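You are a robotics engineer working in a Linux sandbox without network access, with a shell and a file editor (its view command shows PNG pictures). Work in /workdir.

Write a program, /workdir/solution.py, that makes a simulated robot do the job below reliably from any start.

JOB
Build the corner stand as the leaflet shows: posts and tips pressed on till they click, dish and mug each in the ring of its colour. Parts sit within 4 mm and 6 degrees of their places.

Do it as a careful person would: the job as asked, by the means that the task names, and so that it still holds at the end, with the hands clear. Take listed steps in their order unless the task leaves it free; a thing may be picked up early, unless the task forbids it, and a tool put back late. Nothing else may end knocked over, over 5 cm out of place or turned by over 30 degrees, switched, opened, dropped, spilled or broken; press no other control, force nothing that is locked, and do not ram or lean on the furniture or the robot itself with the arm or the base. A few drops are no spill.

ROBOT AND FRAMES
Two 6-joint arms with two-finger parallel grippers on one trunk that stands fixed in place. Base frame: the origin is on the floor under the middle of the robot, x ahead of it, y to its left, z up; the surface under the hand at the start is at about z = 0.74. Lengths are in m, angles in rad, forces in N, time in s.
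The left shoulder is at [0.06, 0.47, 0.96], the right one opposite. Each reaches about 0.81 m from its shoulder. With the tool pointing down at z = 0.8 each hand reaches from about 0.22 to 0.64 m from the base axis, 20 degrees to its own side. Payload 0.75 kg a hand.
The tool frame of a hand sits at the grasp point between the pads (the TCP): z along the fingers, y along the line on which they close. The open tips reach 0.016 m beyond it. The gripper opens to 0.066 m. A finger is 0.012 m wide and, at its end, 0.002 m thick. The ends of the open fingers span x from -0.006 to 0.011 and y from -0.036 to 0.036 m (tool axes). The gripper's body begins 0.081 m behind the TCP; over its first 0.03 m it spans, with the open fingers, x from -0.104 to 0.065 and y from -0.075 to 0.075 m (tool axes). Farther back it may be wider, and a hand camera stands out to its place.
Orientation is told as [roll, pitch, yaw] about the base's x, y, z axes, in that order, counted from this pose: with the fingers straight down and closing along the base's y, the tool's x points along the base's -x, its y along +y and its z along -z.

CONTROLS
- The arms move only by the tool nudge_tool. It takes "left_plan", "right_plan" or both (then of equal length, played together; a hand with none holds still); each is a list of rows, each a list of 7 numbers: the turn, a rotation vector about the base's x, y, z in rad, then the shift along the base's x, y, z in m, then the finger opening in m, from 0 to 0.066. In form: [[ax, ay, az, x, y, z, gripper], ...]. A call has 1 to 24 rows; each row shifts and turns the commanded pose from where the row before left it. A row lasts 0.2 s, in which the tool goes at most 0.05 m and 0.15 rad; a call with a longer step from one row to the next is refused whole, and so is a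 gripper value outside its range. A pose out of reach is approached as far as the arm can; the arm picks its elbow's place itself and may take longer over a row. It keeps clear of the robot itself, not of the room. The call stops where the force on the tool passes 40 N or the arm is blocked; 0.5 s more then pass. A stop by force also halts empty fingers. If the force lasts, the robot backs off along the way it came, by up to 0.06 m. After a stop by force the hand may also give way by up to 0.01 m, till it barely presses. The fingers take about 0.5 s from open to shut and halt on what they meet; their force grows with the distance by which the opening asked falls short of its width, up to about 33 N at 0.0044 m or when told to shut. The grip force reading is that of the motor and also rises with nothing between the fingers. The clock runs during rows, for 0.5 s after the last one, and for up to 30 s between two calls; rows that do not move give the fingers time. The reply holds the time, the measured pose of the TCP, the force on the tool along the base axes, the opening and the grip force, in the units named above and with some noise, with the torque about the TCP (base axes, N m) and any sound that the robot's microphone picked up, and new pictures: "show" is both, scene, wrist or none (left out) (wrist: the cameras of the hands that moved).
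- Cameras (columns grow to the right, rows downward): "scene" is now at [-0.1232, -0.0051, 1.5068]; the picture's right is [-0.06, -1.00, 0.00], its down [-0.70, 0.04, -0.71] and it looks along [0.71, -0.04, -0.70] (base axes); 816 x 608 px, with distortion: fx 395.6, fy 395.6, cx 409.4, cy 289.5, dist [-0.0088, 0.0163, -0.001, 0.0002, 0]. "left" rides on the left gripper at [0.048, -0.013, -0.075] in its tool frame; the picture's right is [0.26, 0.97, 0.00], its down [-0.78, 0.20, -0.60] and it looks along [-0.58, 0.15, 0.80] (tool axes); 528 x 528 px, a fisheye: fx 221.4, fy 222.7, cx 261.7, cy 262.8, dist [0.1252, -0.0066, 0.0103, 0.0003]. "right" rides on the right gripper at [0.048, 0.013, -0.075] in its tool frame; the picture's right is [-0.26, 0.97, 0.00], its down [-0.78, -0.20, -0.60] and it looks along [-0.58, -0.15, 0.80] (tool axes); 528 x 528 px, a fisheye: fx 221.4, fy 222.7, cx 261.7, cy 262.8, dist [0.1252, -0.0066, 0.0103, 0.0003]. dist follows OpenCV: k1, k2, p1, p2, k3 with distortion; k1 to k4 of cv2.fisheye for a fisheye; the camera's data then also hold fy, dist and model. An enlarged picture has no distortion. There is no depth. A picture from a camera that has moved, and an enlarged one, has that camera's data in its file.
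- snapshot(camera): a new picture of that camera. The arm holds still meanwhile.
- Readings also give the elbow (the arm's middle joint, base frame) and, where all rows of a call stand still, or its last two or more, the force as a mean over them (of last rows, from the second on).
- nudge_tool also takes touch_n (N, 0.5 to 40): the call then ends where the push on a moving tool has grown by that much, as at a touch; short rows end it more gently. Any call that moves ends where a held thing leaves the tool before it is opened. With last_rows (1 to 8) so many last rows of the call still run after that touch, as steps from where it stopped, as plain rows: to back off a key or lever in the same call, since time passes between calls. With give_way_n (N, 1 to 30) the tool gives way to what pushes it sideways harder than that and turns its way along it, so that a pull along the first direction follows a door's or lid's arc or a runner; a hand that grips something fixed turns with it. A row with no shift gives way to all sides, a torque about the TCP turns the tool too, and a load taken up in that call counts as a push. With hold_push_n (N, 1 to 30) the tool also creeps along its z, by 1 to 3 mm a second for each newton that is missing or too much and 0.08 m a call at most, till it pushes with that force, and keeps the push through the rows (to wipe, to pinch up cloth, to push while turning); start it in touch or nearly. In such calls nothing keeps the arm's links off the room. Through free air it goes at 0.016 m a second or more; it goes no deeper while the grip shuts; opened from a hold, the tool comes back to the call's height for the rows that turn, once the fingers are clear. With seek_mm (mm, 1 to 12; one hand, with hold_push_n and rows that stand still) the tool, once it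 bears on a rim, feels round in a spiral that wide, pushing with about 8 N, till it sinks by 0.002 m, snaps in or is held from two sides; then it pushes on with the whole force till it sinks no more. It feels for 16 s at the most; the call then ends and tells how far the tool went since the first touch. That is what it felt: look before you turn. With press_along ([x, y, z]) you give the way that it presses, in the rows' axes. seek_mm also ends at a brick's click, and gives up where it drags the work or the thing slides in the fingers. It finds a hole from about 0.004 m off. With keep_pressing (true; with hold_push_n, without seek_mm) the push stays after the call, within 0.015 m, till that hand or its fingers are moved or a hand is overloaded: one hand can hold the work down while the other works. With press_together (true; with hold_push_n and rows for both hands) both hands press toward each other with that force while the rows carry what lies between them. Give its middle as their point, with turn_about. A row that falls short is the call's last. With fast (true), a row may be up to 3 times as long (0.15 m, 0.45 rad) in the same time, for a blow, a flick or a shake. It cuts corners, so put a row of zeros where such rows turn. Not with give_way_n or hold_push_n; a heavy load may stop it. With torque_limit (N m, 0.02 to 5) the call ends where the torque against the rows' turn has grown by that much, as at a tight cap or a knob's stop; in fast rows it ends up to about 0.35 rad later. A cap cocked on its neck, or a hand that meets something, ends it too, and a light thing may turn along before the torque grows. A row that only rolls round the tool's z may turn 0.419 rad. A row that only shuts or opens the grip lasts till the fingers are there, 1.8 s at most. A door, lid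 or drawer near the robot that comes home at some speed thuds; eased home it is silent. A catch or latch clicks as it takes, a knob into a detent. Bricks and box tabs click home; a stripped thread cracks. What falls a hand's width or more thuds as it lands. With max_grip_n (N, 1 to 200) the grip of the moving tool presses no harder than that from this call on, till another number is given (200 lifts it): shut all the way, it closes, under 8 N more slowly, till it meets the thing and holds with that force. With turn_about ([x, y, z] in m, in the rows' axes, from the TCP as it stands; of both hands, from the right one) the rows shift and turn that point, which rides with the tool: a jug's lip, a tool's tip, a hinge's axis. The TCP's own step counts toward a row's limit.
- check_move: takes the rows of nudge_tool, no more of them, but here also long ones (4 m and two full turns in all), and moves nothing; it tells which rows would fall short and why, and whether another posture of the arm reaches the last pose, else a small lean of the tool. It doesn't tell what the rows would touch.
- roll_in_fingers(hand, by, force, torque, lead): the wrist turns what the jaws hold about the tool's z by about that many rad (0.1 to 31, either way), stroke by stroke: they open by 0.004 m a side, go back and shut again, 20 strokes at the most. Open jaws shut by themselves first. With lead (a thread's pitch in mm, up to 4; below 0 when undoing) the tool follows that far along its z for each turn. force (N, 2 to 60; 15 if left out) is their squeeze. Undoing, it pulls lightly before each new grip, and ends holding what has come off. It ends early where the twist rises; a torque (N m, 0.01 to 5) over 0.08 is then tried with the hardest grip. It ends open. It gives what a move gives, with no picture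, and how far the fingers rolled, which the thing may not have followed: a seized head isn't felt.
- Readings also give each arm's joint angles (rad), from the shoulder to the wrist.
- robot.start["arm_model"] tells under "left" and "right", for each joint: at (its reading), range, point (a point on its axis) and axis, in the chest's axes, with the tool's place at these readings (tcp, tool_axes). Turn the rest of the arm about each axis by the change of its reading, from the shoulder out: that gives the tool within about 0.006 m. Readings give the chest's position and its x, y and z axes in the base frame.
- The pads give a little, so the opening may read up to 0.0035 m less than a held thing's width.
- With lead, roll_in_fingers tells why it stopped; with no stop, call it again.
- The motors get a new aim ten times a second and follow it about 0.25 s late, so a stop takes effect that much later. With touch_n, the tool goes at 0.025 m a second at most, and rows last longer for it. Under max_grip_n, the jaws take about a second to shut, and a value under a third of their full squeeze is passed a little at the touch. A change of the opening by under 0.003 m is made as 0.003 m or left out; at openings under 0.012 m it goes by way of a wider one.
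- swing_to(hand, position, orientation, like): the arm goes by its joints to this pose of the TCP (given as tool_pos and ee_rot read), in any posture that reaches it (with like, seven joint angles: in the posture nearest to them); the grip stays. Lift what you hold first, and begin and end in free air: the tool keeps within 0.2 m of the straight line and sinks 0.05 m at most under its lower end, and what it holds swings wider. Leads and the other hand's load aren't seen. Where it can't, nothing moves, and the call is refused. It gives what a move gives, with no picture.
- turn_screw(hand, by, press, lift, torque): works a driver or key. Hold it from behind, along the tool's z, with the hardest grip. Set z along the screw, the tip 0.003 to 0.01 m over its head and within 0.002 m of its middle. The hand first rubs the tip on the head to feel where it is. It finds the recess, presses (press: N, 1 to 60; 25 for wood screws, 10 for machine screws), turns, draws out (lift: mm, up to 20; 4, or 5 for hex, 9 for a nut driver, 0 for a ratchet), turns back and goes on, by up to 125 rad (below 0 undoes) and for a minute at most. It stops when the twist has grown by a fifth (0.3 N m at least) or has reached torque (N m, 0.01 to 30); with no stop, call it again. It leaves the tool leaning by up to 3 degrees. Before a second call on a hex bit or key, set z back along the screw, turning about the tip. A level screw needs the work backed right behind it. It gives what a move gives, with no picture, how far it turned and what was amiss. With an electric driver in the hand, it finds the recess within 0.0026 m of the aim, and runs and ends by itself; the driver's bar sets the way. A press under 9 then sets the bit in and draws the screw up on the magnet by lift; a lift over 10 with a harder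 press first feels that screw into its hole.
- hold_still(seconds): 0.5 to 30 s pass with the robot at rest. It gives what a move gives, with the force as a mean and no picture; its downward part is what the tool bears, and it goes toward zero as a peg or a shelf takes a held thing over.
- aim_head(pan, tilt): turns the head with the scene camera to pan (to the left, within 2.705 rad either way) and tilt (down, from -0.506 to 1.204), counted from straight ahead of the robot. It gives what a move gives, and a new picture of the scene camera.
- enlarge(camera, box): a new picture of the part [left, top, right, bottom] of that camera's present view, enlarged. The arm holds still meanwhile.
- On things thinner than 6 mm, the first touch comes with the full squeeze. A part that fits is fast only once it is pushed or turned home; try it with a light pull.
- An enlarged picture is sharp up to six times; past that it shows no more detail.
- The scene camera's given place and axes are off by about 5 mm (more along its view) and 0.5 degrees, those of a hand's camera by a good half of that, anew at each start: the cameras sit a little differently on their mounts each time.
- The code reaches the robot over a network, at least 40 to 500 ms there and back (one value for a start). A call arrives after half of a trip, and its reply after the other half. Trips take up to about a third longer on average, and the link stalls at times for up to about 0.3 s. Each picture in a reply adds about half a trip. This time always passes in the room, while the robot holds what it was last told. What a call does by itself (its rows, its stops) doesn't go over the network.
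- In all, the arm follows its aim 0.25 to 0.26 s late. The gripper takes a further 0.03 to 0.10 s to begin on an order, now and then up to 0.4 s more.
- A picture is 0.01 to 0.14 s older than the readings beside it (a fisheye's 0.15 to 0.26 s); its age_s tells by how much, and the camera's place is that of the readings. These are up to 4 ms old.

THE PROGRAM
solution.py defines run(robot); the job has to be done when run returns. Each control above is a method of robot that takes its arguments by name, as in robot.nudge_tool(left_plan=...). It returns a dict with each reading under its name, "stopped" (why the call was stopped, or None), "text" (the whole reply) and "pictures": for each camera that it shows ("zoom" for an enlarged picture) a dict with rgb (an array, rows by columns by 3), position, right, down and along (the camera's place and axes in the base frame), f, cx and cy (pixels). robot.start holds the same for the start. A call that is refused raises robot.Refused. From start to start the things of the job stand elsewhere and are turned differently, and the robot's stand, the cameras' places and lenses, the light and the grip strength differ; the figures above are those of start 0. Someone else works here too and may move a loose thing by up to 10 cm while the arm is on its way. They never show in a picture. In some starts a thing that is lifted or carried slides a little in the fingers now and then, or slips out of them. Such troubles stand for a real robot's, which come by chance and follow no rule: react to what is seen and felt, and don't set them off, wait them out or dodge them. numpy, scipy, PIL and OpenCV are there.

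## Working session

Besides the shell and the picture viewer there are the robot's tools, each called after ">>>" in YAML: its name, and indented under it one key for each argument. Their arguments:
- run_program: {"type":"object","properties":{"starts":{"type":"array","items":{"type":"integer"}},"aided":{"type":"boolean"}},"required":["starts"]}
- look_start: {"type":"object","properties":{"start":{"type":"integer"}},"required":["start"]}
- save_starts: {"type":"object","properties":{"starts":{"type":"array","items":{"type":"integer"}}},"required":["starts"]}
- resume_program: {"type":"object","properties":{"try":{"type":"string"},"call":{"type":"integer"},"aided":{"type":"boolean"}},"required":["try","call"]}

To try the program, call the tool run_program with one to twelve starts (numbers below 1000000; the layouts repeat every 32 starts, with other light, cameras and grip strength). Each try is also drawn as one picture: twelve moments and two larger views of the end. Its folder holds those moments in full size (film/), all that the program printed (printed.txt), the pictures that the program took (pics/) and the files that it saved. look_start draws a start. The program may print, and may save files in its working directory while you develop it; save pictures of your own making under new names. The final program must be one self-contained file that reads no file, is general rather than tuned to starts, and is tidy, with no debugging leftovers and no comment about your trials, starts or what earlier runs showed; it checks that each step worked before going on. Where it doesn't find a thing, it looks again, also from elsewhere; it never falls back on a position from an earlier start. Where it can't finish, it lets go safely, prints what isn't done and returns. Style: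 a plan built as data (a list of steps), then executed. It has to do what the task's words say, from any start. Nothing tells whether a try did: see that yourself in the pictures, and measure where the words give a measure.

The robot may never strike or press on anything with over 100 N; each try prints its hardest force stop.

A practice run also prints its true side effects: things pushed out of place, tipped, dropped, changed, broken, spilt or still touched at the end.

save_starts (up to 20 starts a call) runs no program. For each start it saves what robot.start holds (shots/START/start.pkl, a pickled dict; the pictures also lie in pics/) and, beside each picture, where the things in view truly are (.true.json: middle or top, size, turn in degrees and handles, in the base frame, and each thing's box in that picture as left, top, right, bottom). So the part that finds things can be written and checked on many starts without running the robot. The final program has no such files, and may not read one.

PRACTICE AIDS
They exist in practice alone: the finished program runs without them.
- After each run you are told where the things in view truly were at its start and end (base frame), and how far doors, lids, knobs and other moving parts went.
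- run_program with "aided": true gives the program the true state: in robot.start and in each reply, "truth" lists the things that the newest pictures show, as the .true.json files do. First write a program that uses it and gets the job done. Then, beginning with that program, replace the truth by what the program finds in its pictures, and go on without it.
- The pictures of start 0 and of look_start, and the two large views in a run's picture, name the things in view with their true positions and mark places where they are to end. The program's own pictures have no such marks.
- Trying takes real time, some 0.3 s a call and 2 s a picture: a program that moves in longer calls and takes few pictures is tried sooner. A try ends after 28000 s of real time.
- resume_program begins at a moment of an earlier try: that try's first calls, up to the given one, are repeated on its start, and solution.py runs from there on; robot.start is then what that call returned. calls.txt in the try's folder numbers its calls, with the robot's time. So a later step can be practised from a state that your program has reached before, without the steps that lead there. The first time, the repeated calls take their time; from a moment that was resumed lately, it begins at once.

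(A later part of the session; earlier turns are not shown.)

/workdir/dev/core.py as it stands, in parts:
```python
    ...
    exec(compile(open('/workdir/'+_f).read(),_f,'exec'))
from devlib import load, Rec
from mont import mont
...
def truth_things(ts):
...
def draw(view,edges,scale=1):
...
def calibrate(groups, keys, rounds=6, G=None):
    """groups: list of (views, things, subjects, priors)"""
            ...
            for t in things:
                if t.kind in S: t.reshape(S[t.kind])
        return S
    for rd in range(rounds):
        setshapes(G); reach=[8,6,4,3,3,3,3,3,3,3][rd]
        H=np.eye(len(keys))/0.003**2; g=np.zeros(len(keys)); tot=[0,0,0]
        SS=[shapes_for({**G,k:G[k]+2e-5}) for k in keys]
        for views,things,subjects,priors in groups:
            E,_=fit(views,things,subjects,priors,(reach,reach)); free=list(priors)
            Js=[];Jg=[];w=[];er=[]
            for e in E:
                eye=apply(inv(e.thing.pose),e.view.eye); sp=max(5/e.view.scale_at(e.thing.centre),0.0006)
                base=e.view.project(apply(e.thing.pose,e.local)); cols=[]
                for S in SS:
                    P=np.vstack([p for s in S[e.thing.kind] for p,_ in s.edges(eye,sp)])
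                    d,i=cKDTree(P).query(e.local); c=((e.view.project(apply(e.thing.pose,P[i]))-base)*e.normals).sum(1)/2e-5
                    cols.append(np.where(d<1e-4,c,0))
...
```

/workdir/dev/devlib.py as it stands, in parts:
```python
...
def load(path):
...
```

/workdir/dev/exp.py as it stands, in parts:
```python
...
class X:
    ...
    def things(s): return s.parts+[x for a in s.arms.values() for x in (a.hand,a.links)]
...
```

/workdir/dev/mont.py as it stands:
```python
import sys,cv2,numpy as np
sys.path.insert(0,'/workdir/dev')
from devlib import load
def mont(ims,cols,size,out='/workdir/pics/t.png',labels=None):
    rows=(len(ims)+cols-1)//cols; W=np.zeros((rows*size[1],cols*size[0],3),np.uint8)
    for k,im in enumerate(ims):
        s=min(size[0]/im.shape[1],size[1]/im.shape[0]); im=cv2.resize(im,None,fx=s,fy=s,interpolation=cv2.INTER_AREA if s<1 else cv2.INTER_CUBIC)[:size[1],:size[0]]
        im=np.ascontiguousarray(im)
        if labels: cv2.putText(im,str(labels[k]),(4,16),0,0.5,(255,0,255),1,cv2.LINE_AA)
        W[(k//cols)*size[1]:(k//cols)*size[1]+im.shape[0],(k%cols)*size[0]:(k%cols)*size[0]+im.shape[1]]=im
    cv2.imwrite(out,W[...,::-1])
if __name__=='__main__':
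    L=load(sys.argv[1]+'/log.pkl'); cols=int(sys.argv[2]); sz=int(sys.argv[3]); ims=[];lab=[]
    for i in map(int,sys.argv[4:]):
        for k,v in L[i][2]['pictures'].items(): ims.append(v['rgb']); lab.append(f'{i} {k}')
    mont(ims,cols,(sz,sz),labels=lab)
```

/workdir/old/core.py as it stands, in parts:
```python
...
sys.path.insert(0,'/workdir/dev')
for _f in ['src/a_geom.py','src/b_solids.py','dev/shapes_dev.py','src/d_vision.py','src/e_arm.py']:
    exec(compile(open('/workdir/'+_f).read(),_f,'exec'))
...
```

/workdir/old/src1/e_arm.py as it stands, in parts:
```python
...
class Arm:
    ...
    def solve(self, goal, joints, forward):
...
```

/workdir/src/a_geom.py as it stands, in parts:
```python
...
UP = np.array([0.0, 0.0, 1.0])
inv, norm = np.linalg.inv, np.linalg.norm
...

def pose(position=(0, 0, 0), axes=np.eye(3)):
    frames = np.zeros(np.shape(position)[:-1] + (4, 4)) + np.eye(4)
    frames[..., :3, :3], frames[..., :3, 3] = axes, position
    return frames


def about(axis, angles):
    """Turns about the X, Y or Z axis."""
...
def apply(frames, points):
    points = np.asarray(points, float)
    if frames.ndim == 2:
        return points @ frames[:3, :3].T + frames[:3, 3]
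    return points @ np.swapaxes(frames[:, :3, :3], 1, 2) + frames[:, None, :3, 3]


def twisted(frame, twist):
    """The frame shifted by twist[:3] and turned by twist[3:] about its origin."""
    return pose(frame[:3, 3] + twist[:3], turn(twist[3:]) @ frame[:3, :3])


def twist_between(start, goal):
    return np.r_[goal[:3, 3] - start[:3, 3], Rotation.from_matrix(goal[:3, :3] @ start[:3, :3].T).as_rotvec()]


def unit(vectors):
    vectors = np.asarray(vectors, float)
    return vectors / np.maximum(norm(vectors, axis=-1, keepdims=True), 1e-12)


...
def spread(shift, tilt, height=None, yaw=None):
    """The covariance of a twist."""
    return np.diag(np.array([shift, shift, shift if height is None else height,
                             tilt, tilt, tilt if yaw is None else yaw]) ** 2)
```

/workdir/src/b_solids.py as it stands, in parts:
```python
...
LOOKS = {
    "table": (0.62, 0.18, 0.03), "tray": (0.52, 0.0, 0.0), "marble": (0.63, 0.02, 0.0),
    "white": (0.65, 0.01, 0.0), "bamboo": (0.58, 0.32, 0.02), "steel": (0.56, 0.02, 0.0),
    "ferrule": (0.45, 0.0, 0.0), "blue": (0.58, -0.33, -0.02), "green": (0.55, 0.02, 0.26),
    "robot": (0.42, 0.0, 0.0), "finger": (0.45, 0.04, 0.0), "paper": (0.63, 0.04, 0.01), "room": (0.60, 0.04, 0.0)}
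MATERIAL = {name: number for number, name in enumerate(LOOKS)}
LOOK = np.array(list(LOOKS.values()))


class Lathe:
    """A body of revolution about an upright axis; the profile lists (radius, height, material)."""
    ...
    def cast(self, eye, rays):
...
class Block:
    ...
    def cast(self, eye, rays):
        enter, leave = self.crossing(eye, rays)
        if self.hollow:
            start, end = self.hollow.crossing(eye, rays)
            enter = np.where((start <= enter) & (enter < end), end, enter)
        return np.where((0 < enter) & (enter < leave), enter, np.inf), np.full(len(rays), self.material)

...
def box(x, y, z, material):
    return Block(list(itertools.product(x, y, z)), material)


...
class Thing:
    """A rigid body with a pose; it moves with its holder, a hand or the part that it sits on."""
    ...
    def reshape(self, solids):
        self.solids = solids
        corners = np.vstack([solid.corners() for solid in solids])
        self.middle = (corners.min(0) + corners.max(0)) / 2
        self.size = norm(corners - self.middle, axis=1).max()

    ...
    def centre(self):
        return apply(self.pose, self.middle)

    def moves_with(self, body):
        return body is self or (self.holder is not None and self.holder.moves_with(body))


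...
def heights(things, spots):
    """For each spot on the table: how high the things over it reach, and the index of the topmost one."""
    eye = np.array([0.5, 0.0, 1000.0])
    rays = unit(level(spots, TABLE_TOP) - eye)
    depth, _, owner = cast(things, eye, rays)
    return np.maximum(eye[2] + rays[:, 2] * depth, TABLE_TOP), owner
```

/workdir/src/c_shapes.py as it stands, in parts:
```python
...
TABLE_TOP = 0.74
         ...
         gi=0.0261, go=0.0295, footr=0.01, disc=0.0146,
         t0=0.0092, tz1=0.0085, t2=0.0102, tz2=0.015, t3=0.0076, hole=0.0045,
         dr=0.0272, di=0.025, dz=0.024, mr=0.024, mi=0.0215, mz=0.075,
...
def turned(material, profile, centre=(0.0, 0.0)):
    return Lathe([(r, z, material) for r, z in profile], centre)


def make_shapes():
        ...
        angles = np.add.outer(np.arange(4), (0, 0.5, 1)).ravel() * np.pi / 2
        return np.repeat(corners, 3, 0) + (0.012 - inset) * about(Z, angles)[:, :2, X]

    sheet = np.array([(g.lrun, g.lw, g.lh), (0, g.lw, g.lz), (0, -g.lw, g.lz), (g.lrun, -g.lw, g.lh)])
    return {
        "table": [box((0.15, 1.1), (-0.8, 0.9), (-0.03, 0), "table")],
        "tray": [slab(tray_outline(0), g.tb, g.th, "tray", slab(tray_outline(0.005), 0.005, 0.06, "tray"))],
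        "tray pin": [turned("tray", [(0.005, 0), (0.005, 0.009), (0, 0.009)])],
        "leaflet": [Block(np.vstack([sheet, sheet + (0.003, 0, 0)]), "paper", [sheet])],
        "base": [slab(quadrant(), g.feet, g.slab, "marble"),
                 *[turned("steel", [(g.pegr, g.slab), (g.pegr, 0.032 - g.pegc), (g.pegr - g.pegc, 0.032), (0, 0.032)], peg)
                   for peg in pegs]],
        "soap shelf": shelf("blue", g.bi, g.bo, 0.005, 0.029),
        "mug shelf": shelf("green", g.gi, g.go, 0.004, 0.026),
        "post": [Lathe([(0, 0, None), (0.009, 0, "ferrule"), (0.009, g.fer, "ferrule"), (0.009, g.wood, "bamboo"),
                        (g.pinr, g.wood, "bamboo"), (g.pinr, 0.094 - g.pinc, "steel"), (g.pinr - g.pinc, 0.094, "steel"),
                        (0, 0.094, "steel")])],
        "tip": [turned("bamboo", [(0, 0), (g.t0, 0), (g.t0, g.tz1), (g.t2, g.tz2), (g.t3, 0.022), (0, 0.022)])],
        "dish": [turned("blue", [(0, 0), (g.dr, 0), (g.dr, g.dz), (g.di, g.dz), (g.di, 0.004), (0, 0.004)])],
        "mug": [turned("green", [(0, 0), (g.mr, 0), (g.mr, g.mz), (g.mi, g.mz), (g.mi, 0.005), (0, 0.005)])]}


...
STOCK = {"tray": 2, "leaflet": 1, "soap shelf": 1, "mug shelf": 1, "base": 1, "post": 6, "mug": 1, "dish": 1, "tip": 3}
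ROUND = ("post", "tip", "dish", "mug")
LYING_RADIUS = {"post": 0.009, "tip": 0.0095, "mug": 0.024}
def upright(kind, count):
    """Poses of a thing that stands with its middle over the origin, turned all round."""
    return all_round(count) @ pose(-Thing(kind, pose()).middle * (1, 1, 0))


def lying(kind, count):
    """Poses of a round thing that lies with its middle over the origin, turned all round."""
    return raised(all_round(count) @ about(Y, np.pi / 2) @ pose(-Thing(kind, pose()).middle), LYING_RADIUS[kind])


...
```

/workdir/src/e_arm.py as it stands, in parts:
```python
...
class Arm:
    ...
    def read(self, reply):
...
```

View /workdir/pics/t.png

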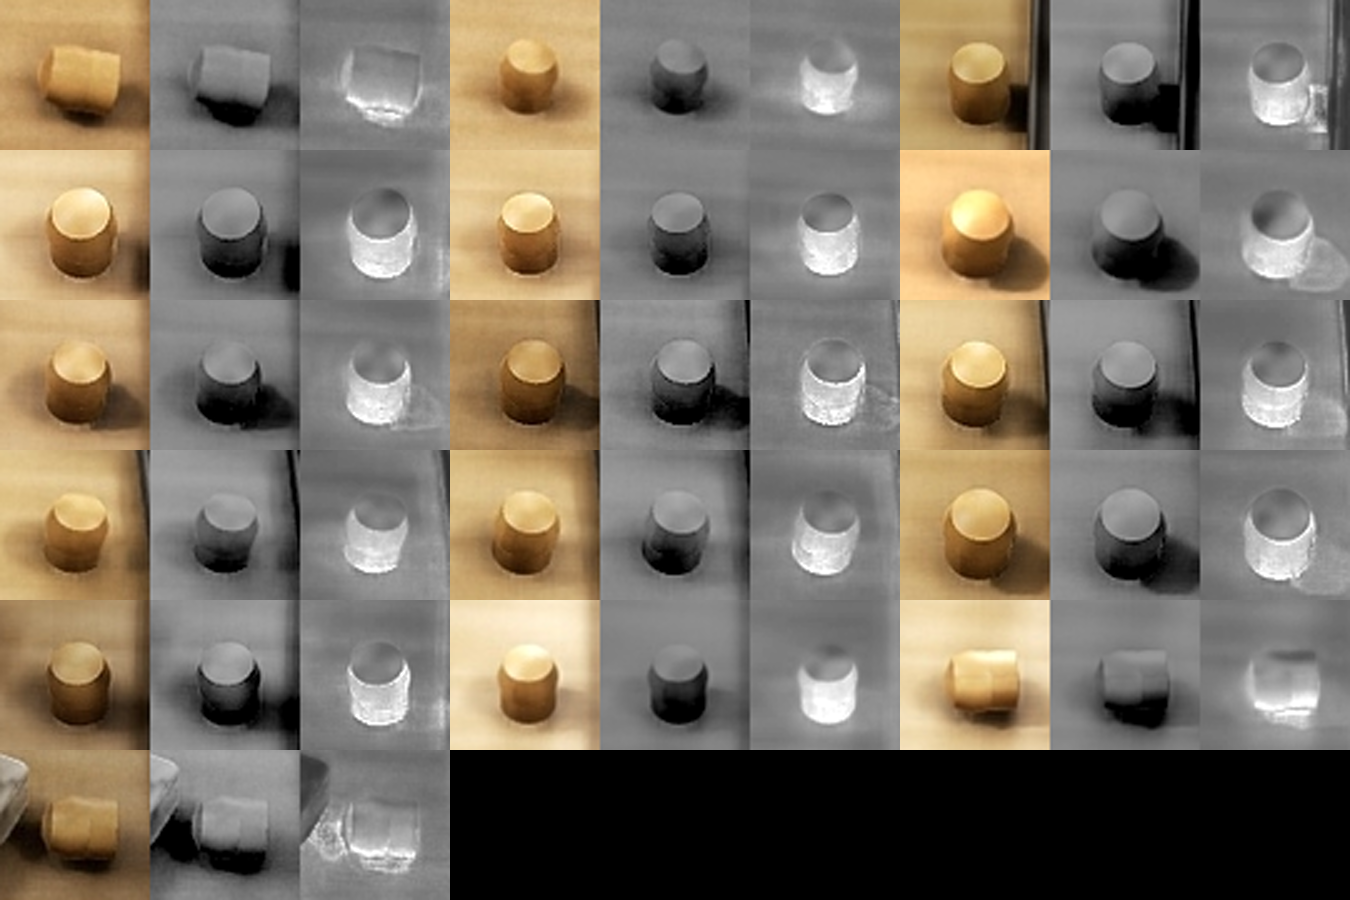

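```bash
cd /workdir && python3 - <<'E'
s=open('src/b_solids.py').read()
s=s.replace('''"white": (0.65, 0.01, 0.0), "bamboo": (0.58, 0.32, 0.02), "steel": (0.56, 0.02, 0.0),
    "ferrule": (0.45, 0.0, 0.0), "blue"''','''"white": (0.65, 0.01, 0.0), "bamboo": (0.57, 0.32, 0.02), "end grain": (0.6, 0.25, 0.02),
    "steel": (0.56, 0.02, 0.0), "ferrule": (0.45, 0.0, 0.0), "blue"''')
s=s.replace('''LOOK = np.array(list(LOOKS.values()))
''','''LOOK = np.array(list(LOOKS.values()))
WOODEN = np.isin(list(LOOKS), ("table", "bamboo", "end grain"))
''')
open('src/b_solids.py','w').write(s)
s=open('src/c_shapes.py').read()
s=s.replace('''[turned("bamboo", [(0, 0), (g.t0, 0), (g.t0, g.tz1), (g.t2, g.tz2), (g.t3, 0.022), (0, 0.022)])]''',
'''[Lathe([(0, 0, None), (g.hole, 0, "ferrule"), (g.t0, 0, "end grain"), (g.t0, g.tz1, "bamboo"),
                       (g.t2, g.tz2, "bamboo"), (g.t3, g.tz3, "bamboo"), (0, g.tz3, "end grain")])]''').replace("hole=0.0045,","hole=0.0045, tz3=0.022,")
open('src/c_shapes.py','w').write(s)
E
cat > src/d_vision.py <<'E'


# ----------------------------------------------------------------------------
# Pictures, and fitting the models' edges to them
# ----------------------------------------------------------------------------

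def camera_pose(picture):
    u, _, v = np.linalg.svd(np.array([picture["right"], picture["down"], picture["along"]], float).T)
    return pose(picture["position"], u @ v)


def features(rgb):
    """Brightness, orange against blue and green, on the scale of LOOKS."""
    red, green, blue = np.moveaxis(rgb.astype(np.float32), -1, 0)
    total = red + green + blue + 30
    return np.stack([0.12 * np.log(total / 3), (red - blue) / total, (green - (red + blue) / 2) / total], -1)


def sample(image, pixels):
    flat = np.asarray(pixels, np.float32).reshape(-1, 2)
    grid = np.resize(flat, (len(flat) // 1024 + 1, 1024, 2))
    values = cv2.remap(image, grid, None, cv2.INTER_LINEAR, borderMode=cv2.BORDER_REPLICATE)
    return values.reshape(-1, image.shape[2])[:len(flat)].reshape(*np.shape(pixels)[:-1], -1)


class Rig:
    """What a camera rides on."""

    def __init__(self, frame):
        self.pose = frame


class View:
    """A picture taken by a camera that sits at `mount` on `rig`."""

    def __init__(self, picture, rig, mount=np.eye(4)):
        self.rig, self.mount = rig, mount
        self.focal = np.array([picture["f"], picture.get("fy", picture["f"])], float)
        self.middle = np.array([picture["cx"], picture["cy"]], float)
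        self.model, self.dist = picture.get("model"), picture.get("dist")
        self.rgb = picture["rgb"]
        self.size = np.array(self.rgb.shape[1::-1])
        self.features, self.gradients = features(self.rgb), {}

    @property
    def pose(self):
        return self.rig.pose @ self.mount

    @property
    def eye(self):
        return self.pose[:3, 3]

    def project(self, points):
        p = apply(inv(self.pose), points)
        if self.model == "fisheye":
            angle = np.arctan2(np.hypot(p[..., :1], p[..., 1:2]), p[..., 2:])
            xy = unit(p[..., :2]) * angle * np.polyval([*self.dist[::-1], 1], angle ** 2)
        else:
            xy = p[..., :2] / np.maximum(p[..., 2:], 1e-4)
            if self.model:
                k1, k2, p1, p2, k3 = self.dist
                r2 = np.minimum((xy ** 2).sum(-1, keepdims=True), 4.0)
                xy = xy * (np.polyval([k3, k2, k1, 1], r2) + 2 * xy @ [[p2], [p1]]) + r2 * [p2, p1]
        return xy * self.focal + self.middle

    def rays(self, pixels):
        xy = (pixels - self.middle) / self.focal
        if self.model == "fisheye":
            angles = np.linspace(0, 1.7, 600)
            angle = np.interp(norm(xy, axis=1), angles * np.polyval([*self.dist[::-1], 1], angles ** 2), angles)
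            local = np.c_[unit(xy) * np.sin(angle)[:, None], np.cos(angle)]
        else:
            if self.model:
                xy = cv2.undistortPoints(xy[:, None], np.eye(3), np.array(self.dist, float))[:, 0]
            local = unit(np.c_[xy, np.ones(len(xy))])
        return local @ self.pose[:3, :3].T

    def shows(self, pixels, border=4):
        inside = ((pixels > border) & (pixels < self.size - 1 - border)).all(-1)
        if self.model == "fisheye":
            inside &= norm(pixels - self.middle, axis=-1) < 275
        return inside

    def scale_at(self, point):
        """About how many pixels a metre takes at that point."""
        return self.focal[0] / norm(point - self.eye)

    def gradient(self, blur):
        """The steps of the features along the rows and along the columns, as high as they are at an edge."""
        if blur not in self.gradients:
            down, right = np.gradient(cv2.GaussianBlur(self.features, (0, 0), blur), axis=(0, 1))
            self.gradients[blur] = np.dstack([right, down]) * float(2.5 * np.hypot(blur, 1))
        return self.gradients[blur]


class Edges:
    """The points of a thing's edges at which a view should show a change of colour."""

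    def __init__(self, view, thing, things, spacing=5.0):
        self.view, self.thing = view, thing
        eye, scale = view.eye, view.scale_at(thing.centre)
        pieces = [piece for solid in thing.solids
                  for piece in solid.edges(apply(inv(thing.pose), eye), max(spacing / scale, 0.0006))]
        local, along = (np.vstack(part) for part in zip(*pieces))
        points, along = apply(thing.pose, local), along @ thing.pose[:3, :3].T
        shown = view.shows(view.project(points)) & ((points - eye) @ view.pose[:3, Z] > 0.005)
        local, points, along = local[shown], points[shown], along[shown]
        across = unit(np.cross(points - eye, along))
        beside = points + np.multiply.outer([-2.5 / scale - 0.0003, -0.0003, 0.0003, 2.5 / scale + 0.0003], across)
        depth, material, owner = (a.reshape(4, -1) for a in cast(things, eye, unit(beside - eye).reshape(-1, 3)))
        change = LOOK[material[2]] - LOOK[material[1]]
        front = np.argmin(depth[1:3], axis=0) + 1, np.arange(len(points))
        keep = ((owner[front] == things.index(thing)) & (abs(depth[front] - norm(points - eye, axis=1)) < 0.004)
                & (material[0] == material[1]) & (material[2] == material[3]) & (norm(change, axis=1) > 0.05)
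                & ~np.isin(material, (MATERIAL["robot"], MATERIAL["room"])).any(0))
        self.local, self.change, self.wooden = local[keep], change[keep], WOODEN[material[:, keep]].all(0)
        self.pixels = self.targets = view.project(points[keep])
        self.normals = unit(view.project(points[keep] + 1e-4 * along[keep]) - self.pixels)[:, ::-1] * [1, -1]
        side = view.project(points[keep] + 1e-4 * across[keep]) - self.pixels
        self.normals *= np.sign((side * self.normals).sum(1, keepdims=True))
        self.found = np.zeros(len(self.local), bool)

    def __len__(self):
        return len(self.local)

    def strength(self, steps, some=slice(None)):
        """The share of the expected change that is in these steps; between two kinds of wood any change counts."""
        change = self.change[some]
        expected = (steps * (change / (change ** 2).sum(1, keepdims=True))).sum(-1)
        return np.where(self.wooden[some], np.hypot(2 * steps[..., 0], steps[..., 1]) / 0.13, expected)

    def search(self, reach):
        """Looks up to `reach` pixels across each edge for the change of colour."""
        offsets = np.arange(-reach - 4, reach + 4.1, 0.5)[:, None]
        line, along = self.pixels + offsets[..., None] * self.normals, self.normals[:, ::-1] * [1, -1]
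        strip = np.mean([sample(self.view.features, line + k * along) for k in (-1.5, 0, 1.5)], axis=0)
        step = self.strength(8 * gaussian_filter1d(strip, 2.0, axis=0, order=1))
        peak = (step >= np.roll(step, 1, 0)) & (step > np.roll(step, -1, 0)) & (abs(offsets) <= reach)
        merit = np.where(peak, np.minimum(step, 1.2) * np.exp(-(offsets / (1.3 * reach)) ** 2), 0)
        best, points = merit.argmax(0).clip(1, len(offsets) - 2), np.arange(len(self))
        before, top, after = (step[best + k, points] for k in (-1, 0, 1))
        offset = offsets[best, 0] + 0.25 * (before - after) / np.minimum(before - 2 * top + after, -1e-9)
        self.found = (merit[best, points] > 0) & (top > 0.17)
        self.targets = self.pixels + np.where(self.found, offset, 0)[:, None] * self.normals

    def errors(self):
        return ((self.targets - self.view.project(apply(self.thing.pose, self.local))) * self.normals).sum(1)

    def contrast(self, gradient, pixels, some=slice(None)):
        """For each set of places of the points: how well the edges show there, 1 at best."""
        steps, (x, y) = sample(gradient, pixels), self.normals[some].T[..., None]
        across = self.strength(x * steps[..., :3] + y * steps[..., 3:], some)
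        along = self.strength(y * steps[..., :3] - x * steps[..., 3:], some)
        return np.clip(2.5 * (across - abs(along)), -0.3, 1).mean(-1)

    def motion(self, body):
        """How the points move in the picture with a twist of a body."""
        points = apply(self.thing.pose, self.local)
        here = self.view.project(points)
        shift = np.stack([self.view.project(points + 1e-5 * axis) - here for axis in np.eye(3)], -1) / 1e-5
        sign = self.thing.moves_with(body) - (body is self.view.rig)
        return sign * np.concatenate([shift, np.cross((points - body.pose[:3, 3])[:, None], shift)], -1)

    def slopes(self, free):
        """How the errors fall with a twist of each free body."""
        return np.hstack([np.einsum("ij,ijk->ik", self.normals, self.motion(body)) for body in free])


def all_edges(views, things, subjects):
    return [edges for view in views for thing in subjects if len(edges := Edges(view, thing, things))]


def likeness(views, things, subjects):
    """How well the subjects' edges show in the pictures (1 at best), and how many points of them are in sight."""
    edges = all_edges(views, things, subjects)
    count = sum(map(len, edges))
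    return sum(len(e) * e.contrast(e.view.gradient(1), e.pixels) for e in edges) / (count + 3), count


def move_body(body, twist, things):
    """Twists a body, and with it what it holds."""
    before = body.pose
    body.pose = twisted(before, twist)
    for thing in things:
        if thing is not body and thing.moves_with(body):
            thing.pose = body.pose @ inv(before) @ thing.pose


def hunt(views, things, subjects, body, covariance):
    """Tries many likely twists of a body, and applies the one that lays the edges best on the pictures."""
    edges = all_edges(views, things, subjects)
    if not edges:
        return
    some = slice(None, None, sum(map(len, edges)) // 200 + 1)
    root = np.linalg.cholesky(covariance)
    motions = [e.motion(body)[some] @ root for e in edges]
    shares = np.array([len(m) for m in motions]) / sum(map(len, motions))
    random, best = np.random.default_rng(0), np.zeros((1, 6))
    for width, count in ((1.3, 4000), (0.45, 2000), (0.2, 1000), (0.1, 1000)):
        tries = np.vstack([best, np.resize(best, (count, 6)) + width * random.standard_normal((count, 6))])
        score = -0.004 * (tries ** 2).sum(1)
        for e, motion, share in zip(edges, motions, shares):
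            blur = 2 ** int(np.log2(np.clip(width * np.median(norm(motion, axis=(1, 2))) / 2.5, 1, 8)))
            pixels = e.pixels[some] + np.einsum("ijk,nk->nij", motion, tries)
            score += share * e.contrast(e.view.gradient(blur), pixels, some)
        best = tries[np.argsort(-score)[:25]]
    move_body(body, root @ best[0], things)


def fit(views, things, subjects, priors, reaches=(8, 5, 3), starts=None):
    """Moves the bodies in `priors` (body: covariance) till the subjects' edges lie on the pictures.

    `starts` has the poses from which some priors count. Returns the covariance of each body.
    """
    free = list(priors)
    firmness = block_diag(*[inv(priors[body]) for body in free])
    moved = np.concatenate([twist_between((starts or {}).get(body, body.pose), body.pose) for body in free])
    for reach in reaches:
        edges = all_edges(views, things, subjects)
        for e in edges:
            e.search(reach)
        slopes = [e.slopes(free) for e in edges]
        for width in (0.6 * reach, 0.35 * reach, 0.25 * reach):
            normal, pull = firmness.copy(), -firmness @ moved
            for e, slope in zip(edges, slopes):
                noise = np.hypot(1.0, 0.00025 * e.view.scale_at(e.thing.centre))
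                errors = e.errors()
                weight = e.found / (1 + (errors / width) ** 2) ** 2 / noise ** 2
                normal += slope.T @ (weight[:, None] * slope)
                pull += slope.T @ (weight * errors)
            step = np.linalg.solve(normal, pull)
            moved = moved + step
            for body, twist in zip(free, step.reshape(-1, 6)):
                move_body(body, twist, things)
    covariance = inv(normal)
    return {body: covariance[6 * k:6 * k + 6, 6 * k:6 * k + 6] for k, body in enumerate(free)}


def scan(view, things, floors, kind, attitudes, within):
    """Scores and poses at which one more thing, resting on one of the floors, would fit the picture."""
    grid = np.mgrid[0:view.size[1]:3, 0:view.size[0]:3][::-1]
    pixels = grid.reshape(2, -1).T
    rays = view.rays(pixels)
    depth, material, _ = cast(floors, view.eye, rays)
    spots = view.eye + rays * np.minimum(depth, 9)[:, None]
    explained = np.isfinite(cast([thing for thing in things if thing not in floors], view.eye, rays)[0])
    explained = cv2.dilate(explained.reshape(grid.shape[1:]).astype(np.float32), np.ones((3, 3)))
    gradient = view.gradient(1.5) * (1 - cv2.resize(explained, tuple(view.size.tolist())))[..., None]
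    usable = np.flatnonzero(view.shows(pixels) & within(spots))
    patches = np.c_[pixels // (0.25 * view.focal), material][usable]
    guesses = []
    for patch in np.unique(patches, axis=0):
        places = spots[usable[(patches == patch).all(1)]]
        middle = places.mean(0)
        backdrop = Thing("floor", pose(middle), [box((-2, 2), (-2, 2), (-0.02, 0), list(LOOKS)[int(patch[2])])])
        for attitude in attitudes:
            thing = Thing(kind, pose(middle) @ attitude)
            edges = Edges(view, thing, [thing, backdrop], 3.0)
            if len(edges) < 10:
                continue
            points, shifts = apply(thing.pose, edges.local), places - middle
            for count, keep in ((10, len(shifts) // 20 + 10), (60, 40)):
                some = slice(None, None, max(1, len(points) // count))
                scores = edges.contrast(gradient, view.project(points[some] + shifts[:, None]), some)
                order = np.argsort(-scores)[:keep]
                shifts, scores = shifts[order], scores[order]
            guesses += zip(scores, pose(shifts) @ thing.pose)
    return guesses
E
cat > src/f_scene.py <<'E'


# ----------------------------------------------------------------------------
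# What is where
# ----------------------------------------------------------------------------

WORK_LOW, WORK_HIGH = np.array([0.17, -0.5]), np.array([0.87, 0.62])
CAMERA_DOUBT = spread(0.005, 0.01)
SEEN = 0.4  # the least likeness of a thing that is taken to be there


def in_work_area(points):
    return ((points[:, :2] > WORK_LOW) & (points[:, :2] < WORK_HIGH)).all(1)


def attitudes_of(kind):
    """Lists of the ways in which a thing may rest, the usual ones first."""
    if kind == "tray":
        return [upright(kind, 60)[:30]]
    if kind == "leaflet":
        return [about(Z, np.linspace(-0.4, 0.4, 11))]
    if kind not in ROUND:
        return [upright(kind, 40)]
    if kind == "tip":
        return [[pose(), *lying(kind, 12)]]
    return [[pose()]] + ([lying(kind, 32)] if kind in LYING_RADIUS else [])


def sliding(thing, shift):
    """The covariance of a thing that may have slid on what it rests on."""
    return spread(shift, 1e-4, 1e-4, shift / thing.size)


def overlaps(thing, others):
    """Whether a thing would stand where one of the others is."""
    spots = thing.centre[:2] + thing.size * np.mgrid[-1:1:15j, -1:1:15j].reshape(2, -1).T
    spots = spots[heights([thing], spots)[1] >= 0]
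    return (heights(others, spots)[1] >= 0).mean() > 0.08


class Scene:
    """The things on the table, as the cameras have seen them."""

    def __init__(self, robot, arms):
        self.robot, self.arms = robot, arms
        self.things = [Thing("table", pose(TABLE_TOP * UP))]
        self.head, self.wide = Rig(pose()), {}

    @property
    def bodies(self):
        """The things and the arms."""
        return self.things + [body for arm in self.arms for body in (arm.hand, arm.limbs)]

    def of_kind(self, *kinds):
        return [thing for thing in self.things if thing.kind in kinds]

    def missing(self, kind):
        return STOCK[kind] - len(self.of_kind(kind))

    def search(self, views):
        """Looks in these views for the things whose places are not known."""
        for kind in STOCK:
            for attitudes in attitudes_of(kind):
                if self.missing(kind):
                    self.find(kind, attitudes, views)

    def find(self, kind, attitudes, views, within=in_work_area):
        floors = self.of_kind("table") if kind == "tray" else self.of_kind("table", "tray")
        widest = min(views, key=lambda view: view.focal[0])
        scanned = [view for view in views if view is not widest] if kind in ROUND else []
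        guesses = [guess for view in scanned or [widest]
                   for guess in scan(view, self.bodies, floors, kind, attitudes, within)]
        tried, candidates = [], []
        for score, frame in sorted(guesses, key=lambda guess: -guess[0]):
            thing = Thing(kind, frame)
            near = [other for other in tried if norm(other.centre - thing.centre) < 0.35 * thing.size + 0.005]
            if len(tried) - len(near) >= 6 * self.missing(kind) + 4 or score < SEEN / 2:
                break
            if len(near) < 5 and all(norm(twist_between(other.pose, frame)[3:]) > 0.7 for other in near):
                tried.append(Thing(kind, frame))
                bodies = self.bodies + [thing]
                fit(views, bodies, [thing], {thing: sliding(thing, 0.006)})
                quality, count = likeness(views, bodies, [thing])
                whole = likeness(views, floors + [thing], [thing])[1]
                candidates.append((quality * min(1, 2 * count / (whole + 1)), thing))
        for quality, thing in sorted(candidates, key=lambda candidate: -candidate[0]):
            others = [other for other in self.things if other not in floors and not other.holder]
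            LOG(kind, quality, thing, overlaps(thing, others))
            if quality > SEEN and self.missing(kind) and not overlaps(thing, others):
                self.things.append(thing)
E
sed -i 's/^from devlib import load, Rec/from devlib import load, Rec\ndef LOG(*a): pass\ndef support(e,tol=1.5): return int((e.found\&(abs(e.errors())<tol)).sum())\nEdges.support=support/' dev/core.py
cat > dev/t8.py <<'E'
import sys,time; sys.path.insert(0,'/workdir/dev')
import core
from core import *
out={}
for s in map(int,sys.argv[1:]):
    L=load(f'/workdir/runs/014_start{s}/log.pkl'); sc=Scene(None,[]); sc.head=head=Rig(camera_pose(L[3][2]['pictures']['scene']))
    full=View(L[3][2]['pictures']['scene'],head); zooms=[View(L[i][2]['pictures']['zoom'],head) for i in(4,5)]
    truth=truth_things(L[3][2]['truth']); log={}
    def LOG(kind,q,t,ov):
        d,u=min([(norm((u.centre-t.centre)[:2]),u) for u in truth if u.kind==kind]+[(9,None)],key=lambda a:a[0])
        ang=0 if u is None or kind=='tray' else (np.degrees(np.arccos(np.clip(u.pose[:3,2]@t.pose[:3,2],-1,1))) if kind in ROUND else np.degrees(norm(twist_between(u.pose,t.pose)[3:])))
        log.setdefault(kind,[]).append(('%s%.2f%s'%('' if d<0.025 or u is None else 'X',q,'' if ang<25 or d>0.025 else 'a'),ov))
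    core.LOG=LOG
    t0=time.time(); sc.search([full]+zooms)
    print(s,'%.0fs'%(time.time()-t0),' | '.join(k+' '+' '.join([a for a,o in v if not o][:STOCK[k]+1]+['('+a+')' for a,o in v if o and a.endswith('a')][:1]) for k,v in log.items()),flush=True)
    pickle.dump([(t.kind,t.pose) for t in sc.things],open(f'/workdir/dev/found{s}.pk','wb'))
E
(python3 dev/t8.py 7 31 & python3 dev/t8.py 3 2; wait)
```

```text
7 31s tray 0.62 0.57 X0.22 | leaflet 0.96 0.81 | soap shelf 0.86 X0.52 | mug shelf 0.84 X0.48 | base 0.41a X0.23 | post 0.71 0.71 0.70 0.69 0.68 0.67 X0.27 | mug 0.58 X0.57 | dish 0.71 X0.03 | tip 0.71 0.68 0.66 X0.42 (0.51a)
3 35s tray X0.92 0.48 | leaflet 0.95 0.79 | soap shelf X0.51 X0.33 (0.52a) | mug shelf 0.91 X0.20 (0.53a) | base X0.23 X0.16 | post 0.67 0.58 0.58 0.57 0.49 0.47 0.44 | mug X0.61 0.61 | dish 0.78 X0.08 | tip 0.74 0.73 X0.71 0.70 (0.48a)
31 31s tray 0.86 0.80 X0.32 | leaflet 0.82 0.82 | soap shelf X0.23 X0.20 | mug shelf 0.43 X0.24 | base 0.93 X0.18 (0.36a) | post 0.67 0.66 0.64 0.62 0.60 0.56 X0.42 | mug X0.89 0.47 | dish 0.20 X0.12 | tip X0.79 0.77 0.74 X0.65 (0.57a)
2 32s tray 0.62 0.44 X0.33 | leaflet 0.82 0.80 | soap shelf 0.89 X0.34 (0.54a) | mug shelf X0.37 0.32 | base 0.82 X0.26 (0.34a) | post 0.73 0.71 0.70 0.69 0.69 0.69 0.33 | mug 0.48 X0.39 | dish 0.84 X0.09 | tip 0.76 0.56 0.52a X0.38 (0.53a)
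```

```bash
cd /workdir && cat > dev/v8.py <<'E'
import sys,time; sys.path.insert(0,'/workdir/dev')
from core import *
ims=[]
for s in map(int,sys.argv[1:]):
    L=load(f'/workdir/runs/014_start{s}/log.pkl'); head=Rig(camera_pose(L[3][2]['pictures']['scene']))
    zooms=[View(L[i][2]['pictures']['zoom'],head) for i in(5,4)]
    things=[Thing(k,p) for k,p in pickle.load(open(f'dev/found{s}.pk','rb'))]
    E=all_edges(zooms,things,things[1:])
    for e in E: e.search(3)
    ims+=[draw(v,E) for v in zooms]
mont(ims,2,(816,606))
E
python3 dev/v8.py 3 31
```

```text
(no output)
```

View /workdir/pics/t.png

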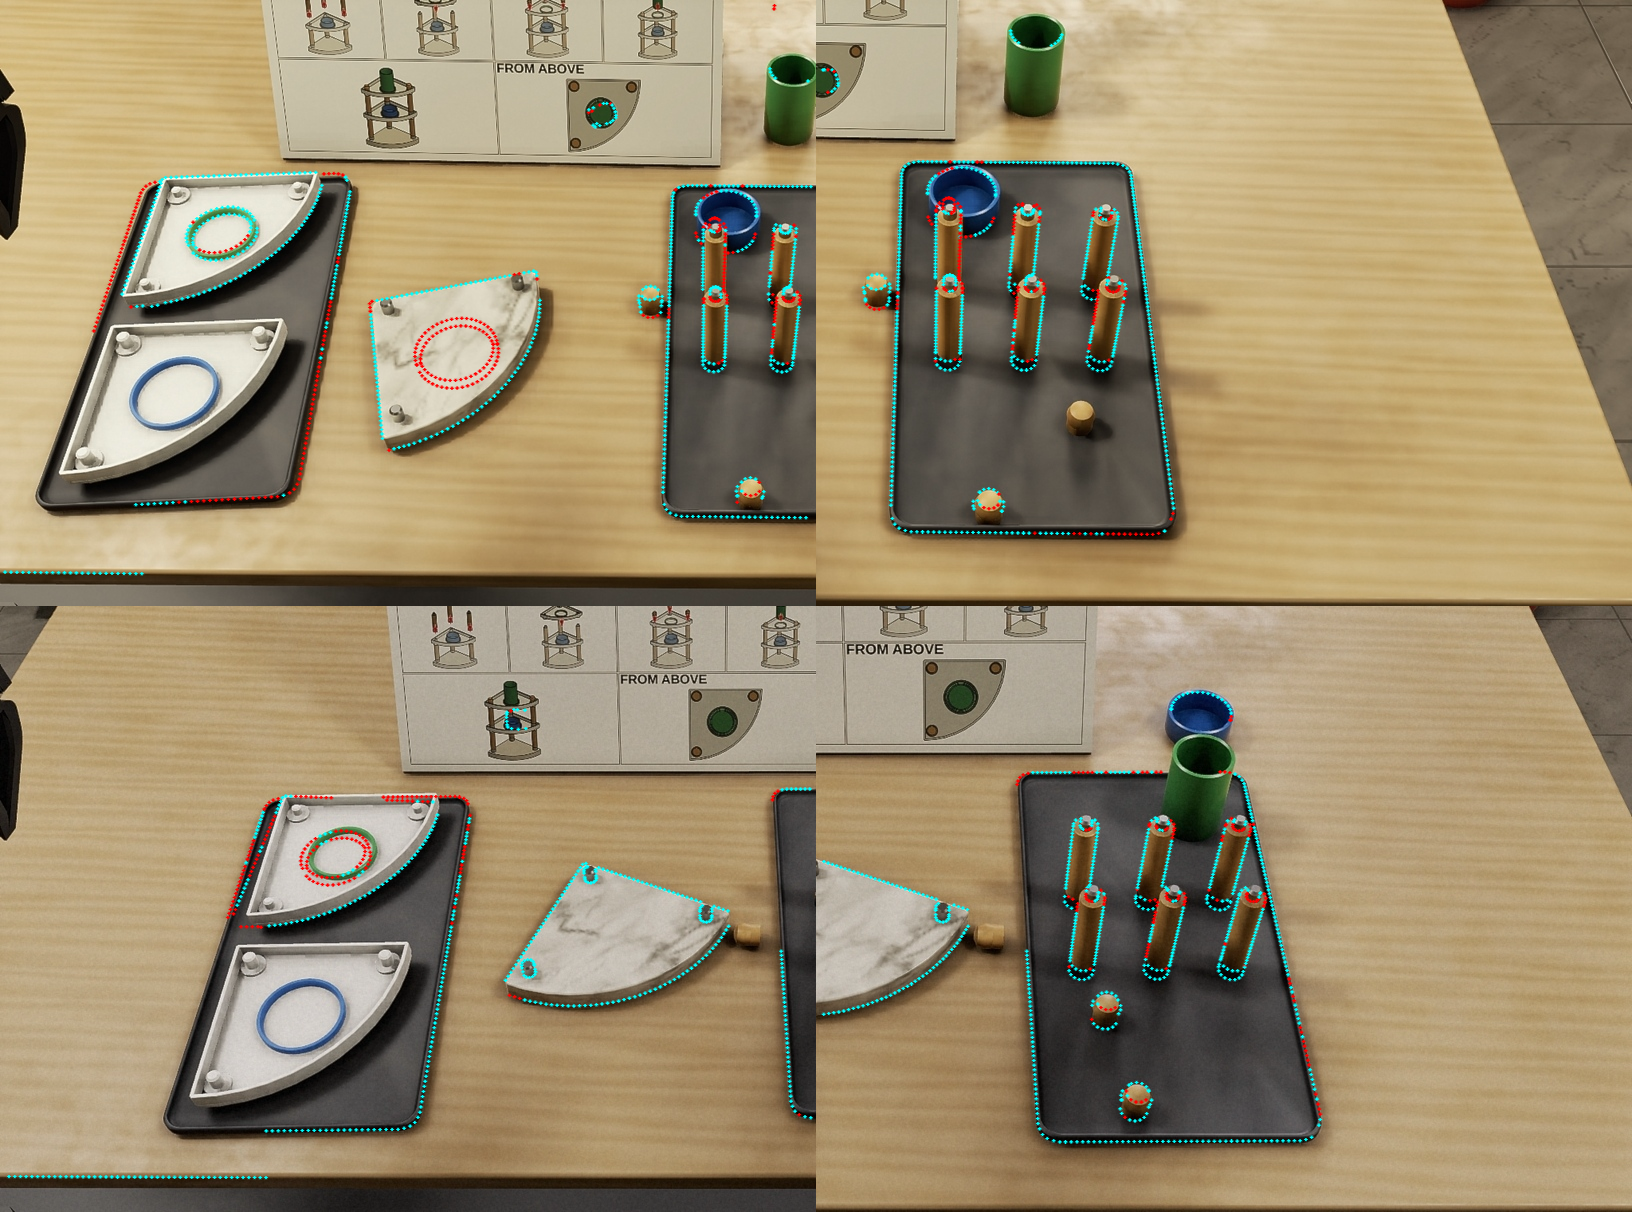

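```bash
cd /workdir && sed -i 's/norm(points - eye, axis=1)) < 0.004)/norm(points - eye, axis=1)) < 0.008)/' src/d_vision.py && sed -i 's/sheet + (0.003, 0, 0)/sheet + (0.0002, 0, 0)/' src/c_shapes.py && sed -i 's/            E,_=fit(views,things,subjects,priors,(reach,reach)); free=list(priors)/            fit(views,things,subjects,priors,(reach,reach)); free=list(priors); E=all_edges(views,things,subjects)\n            for e in E: e.search(reach)/' dev/core.py && cat > dev/cal1.py <<'E'
import sys,time; sys.path.insert(0,'/workdir/dev')
import core
from core import *
groups=[]
for s in (2,7,10,13,15,18,21,31):
    L=load(f'/workdir/runs/014_start{s}/log.pkl'); sc=Scene(None,[]); sc.head=head=Rig(camera_pose(L[3][2]['pictures']['scene']))
    full=View(L[3][2]['pictures']['scene'],head); zooms=[View(L[i][2]['pictures']['zoom'],head) for i in(4,5)]
    sc.things=truth=truth_things(L[3][2]['truth']); sub=truth[1:]
    hunt([full],truth,sub,head,spread(0.005,0.01)); fit(zooms,truth,sub,{head:spread(0.005,0.01)})
    sc.find('leaflet',attitudes_of('leaflet')[0],[full]+zooms); print(s,[t.place for t in sc.of_kind('leaflet')])
    sub=sc.things[1:]; pri={head:spread(0.001,0.002),**{t:sliding(t,0.0005 if t.kind!='leaflet' else 0.01) for t in sub}}
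    groups.append(([full]+zooms,sc.things,sub,pri))
g=calibrate(groups,'tl tw th tb lrun lw lz lh dr dz mr mz t0 tz1 t2 tz2 t3 tz3'.split(),5)
ims=[]
for views,things,sub,_ in groups[:1]:
    E=all_edges(views,things,sub)
    for e in E: e.search(3)
    ims+=[draw(views[0],E,2)[250:856,400:1216]]+[draw(v,E) for v in views[1:]]
mont(ims,2,(816,606))
E
time python3 dev/cal1.py
```

```text
2 [array([ 0.6374, -0.0663,  0.74  ])]
7 [array([0.6375, 0.0122, 0.74  ])]
10 [array([0.6538, 0.0944, 0.74  ])]
13 [array([0.6523, 0.0827, 0.74  ])]
15 [array([0.6961, 0.0446, 0.74  ])]
18 [array([ 0.6948, -0.0571,  0.74  ])]
21 [array([0.6528, 0.0211, 0.74  ])]
31 [array([0.6486, 0.0807, 0.74  ])]
0 20423 16120 mean err 0.718
1 20434 17771 mean err 0.546
2 20447 18088 mean err 0.509
3 20447 18186 mean err 0.488
4 20429 18160 mean err 0.484
tl=170.22(0.15) tw=94.47(0.06) th=7.68(0.22) tb=1.89(0.30) lrun=142.97(2.00) lw=211.16(0.58) lz=5.42(2.09) lh=258.37(2.72) dr=27.04(0.10) dz=20.36(0.28) mr=22.69(0.06) mz=72.04(0.21) t0=8.77(0.06) tz1=5.84(0.72) t2=9.92(0.08) tz2=14.98(0.33) t3=8.34(0.06) tz3=19.82(0.15)
real	1m12.304s
user	1m23.201s
sys	0m0.747s
```

View /workdir/pics/t.png

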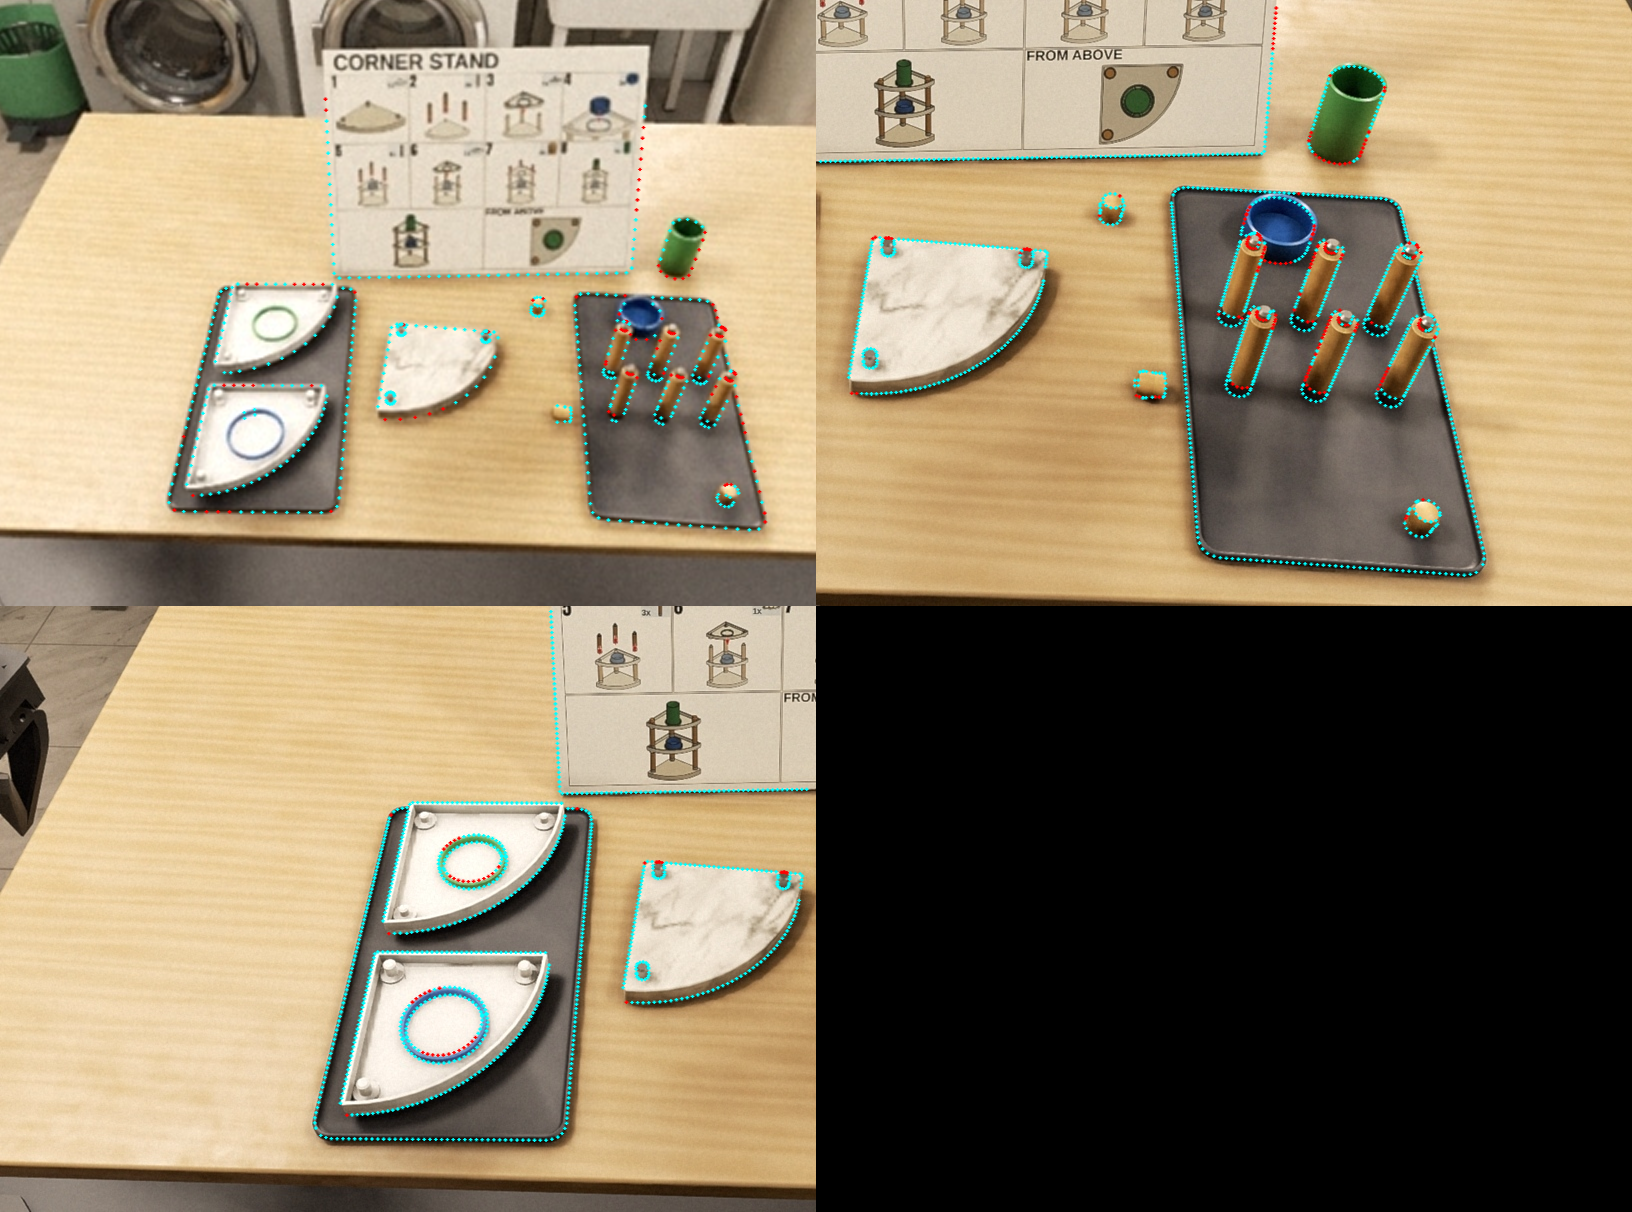

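```bash
cd /workdir && cat > dev/v9.py <<'E'
import sys,time; sys.path.insert(0,'/workdir/dev')
from core import *
best={}
for f in glob.glob('runs/0{09,12,14}*/log.pkl')+glob.glob('runs/009*/log.pkl')+glob.glob('runs/014*/log.pkl')[:5]:
    for n,kw,r in load(f):
        for cam,p in r['pictures'].items():
            v=View(p,Rig(camera_pose(p)))
            for t in r.get('truth',[]):
                if t['name'] in('round soap dish','tooth mug','post tip') and 'box' in t:
                    b=t['box']
                    if cam!='scene' and min(b[:2])>3 and b[2]<v.size[0]-3 and b[3]<v.size[1]-3:
                        m=(b[2]-b[0])//4
                        best.setdefault(t['name'],[]).append((v.scale_at(np.array(t['centre'])),v.rgb[max(0,b[1]-m):b[3]+m,max(0,b[0]-m):b[2]+m].copy()))
ims=[]
for k,v in best.items():
    v.sort(key=lambda a:-a[0]); ims+=[a[1] for a in v[:12:3]]; print(k,[int(a[0]) for a in v[:12:3]])
mont(ims,4,(360,360))
E
python3 dev/v9.py
```

```text
Traceback (most recent call last):
  File "/workdir/dev/v9.py", line 17, in <module>
    mont(ims,4,(360,360))
    ~~~~^^^^^^^^^^^^^^^^^
  File "/workdir/dev/mont.py", line 11, in mont
    cv2.imwrite(out,W[...,::-1])
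    ~~~~~~~~~~~^^^^^^^^^^^^^^^^^
cv2.error: OpenCV(4.12.0) /io/opencv/modules/imgcodecs/src/loadsave.cpp:1146: error: (-215:Assertion failed) !_img.empty() in function 'imwrite'
```

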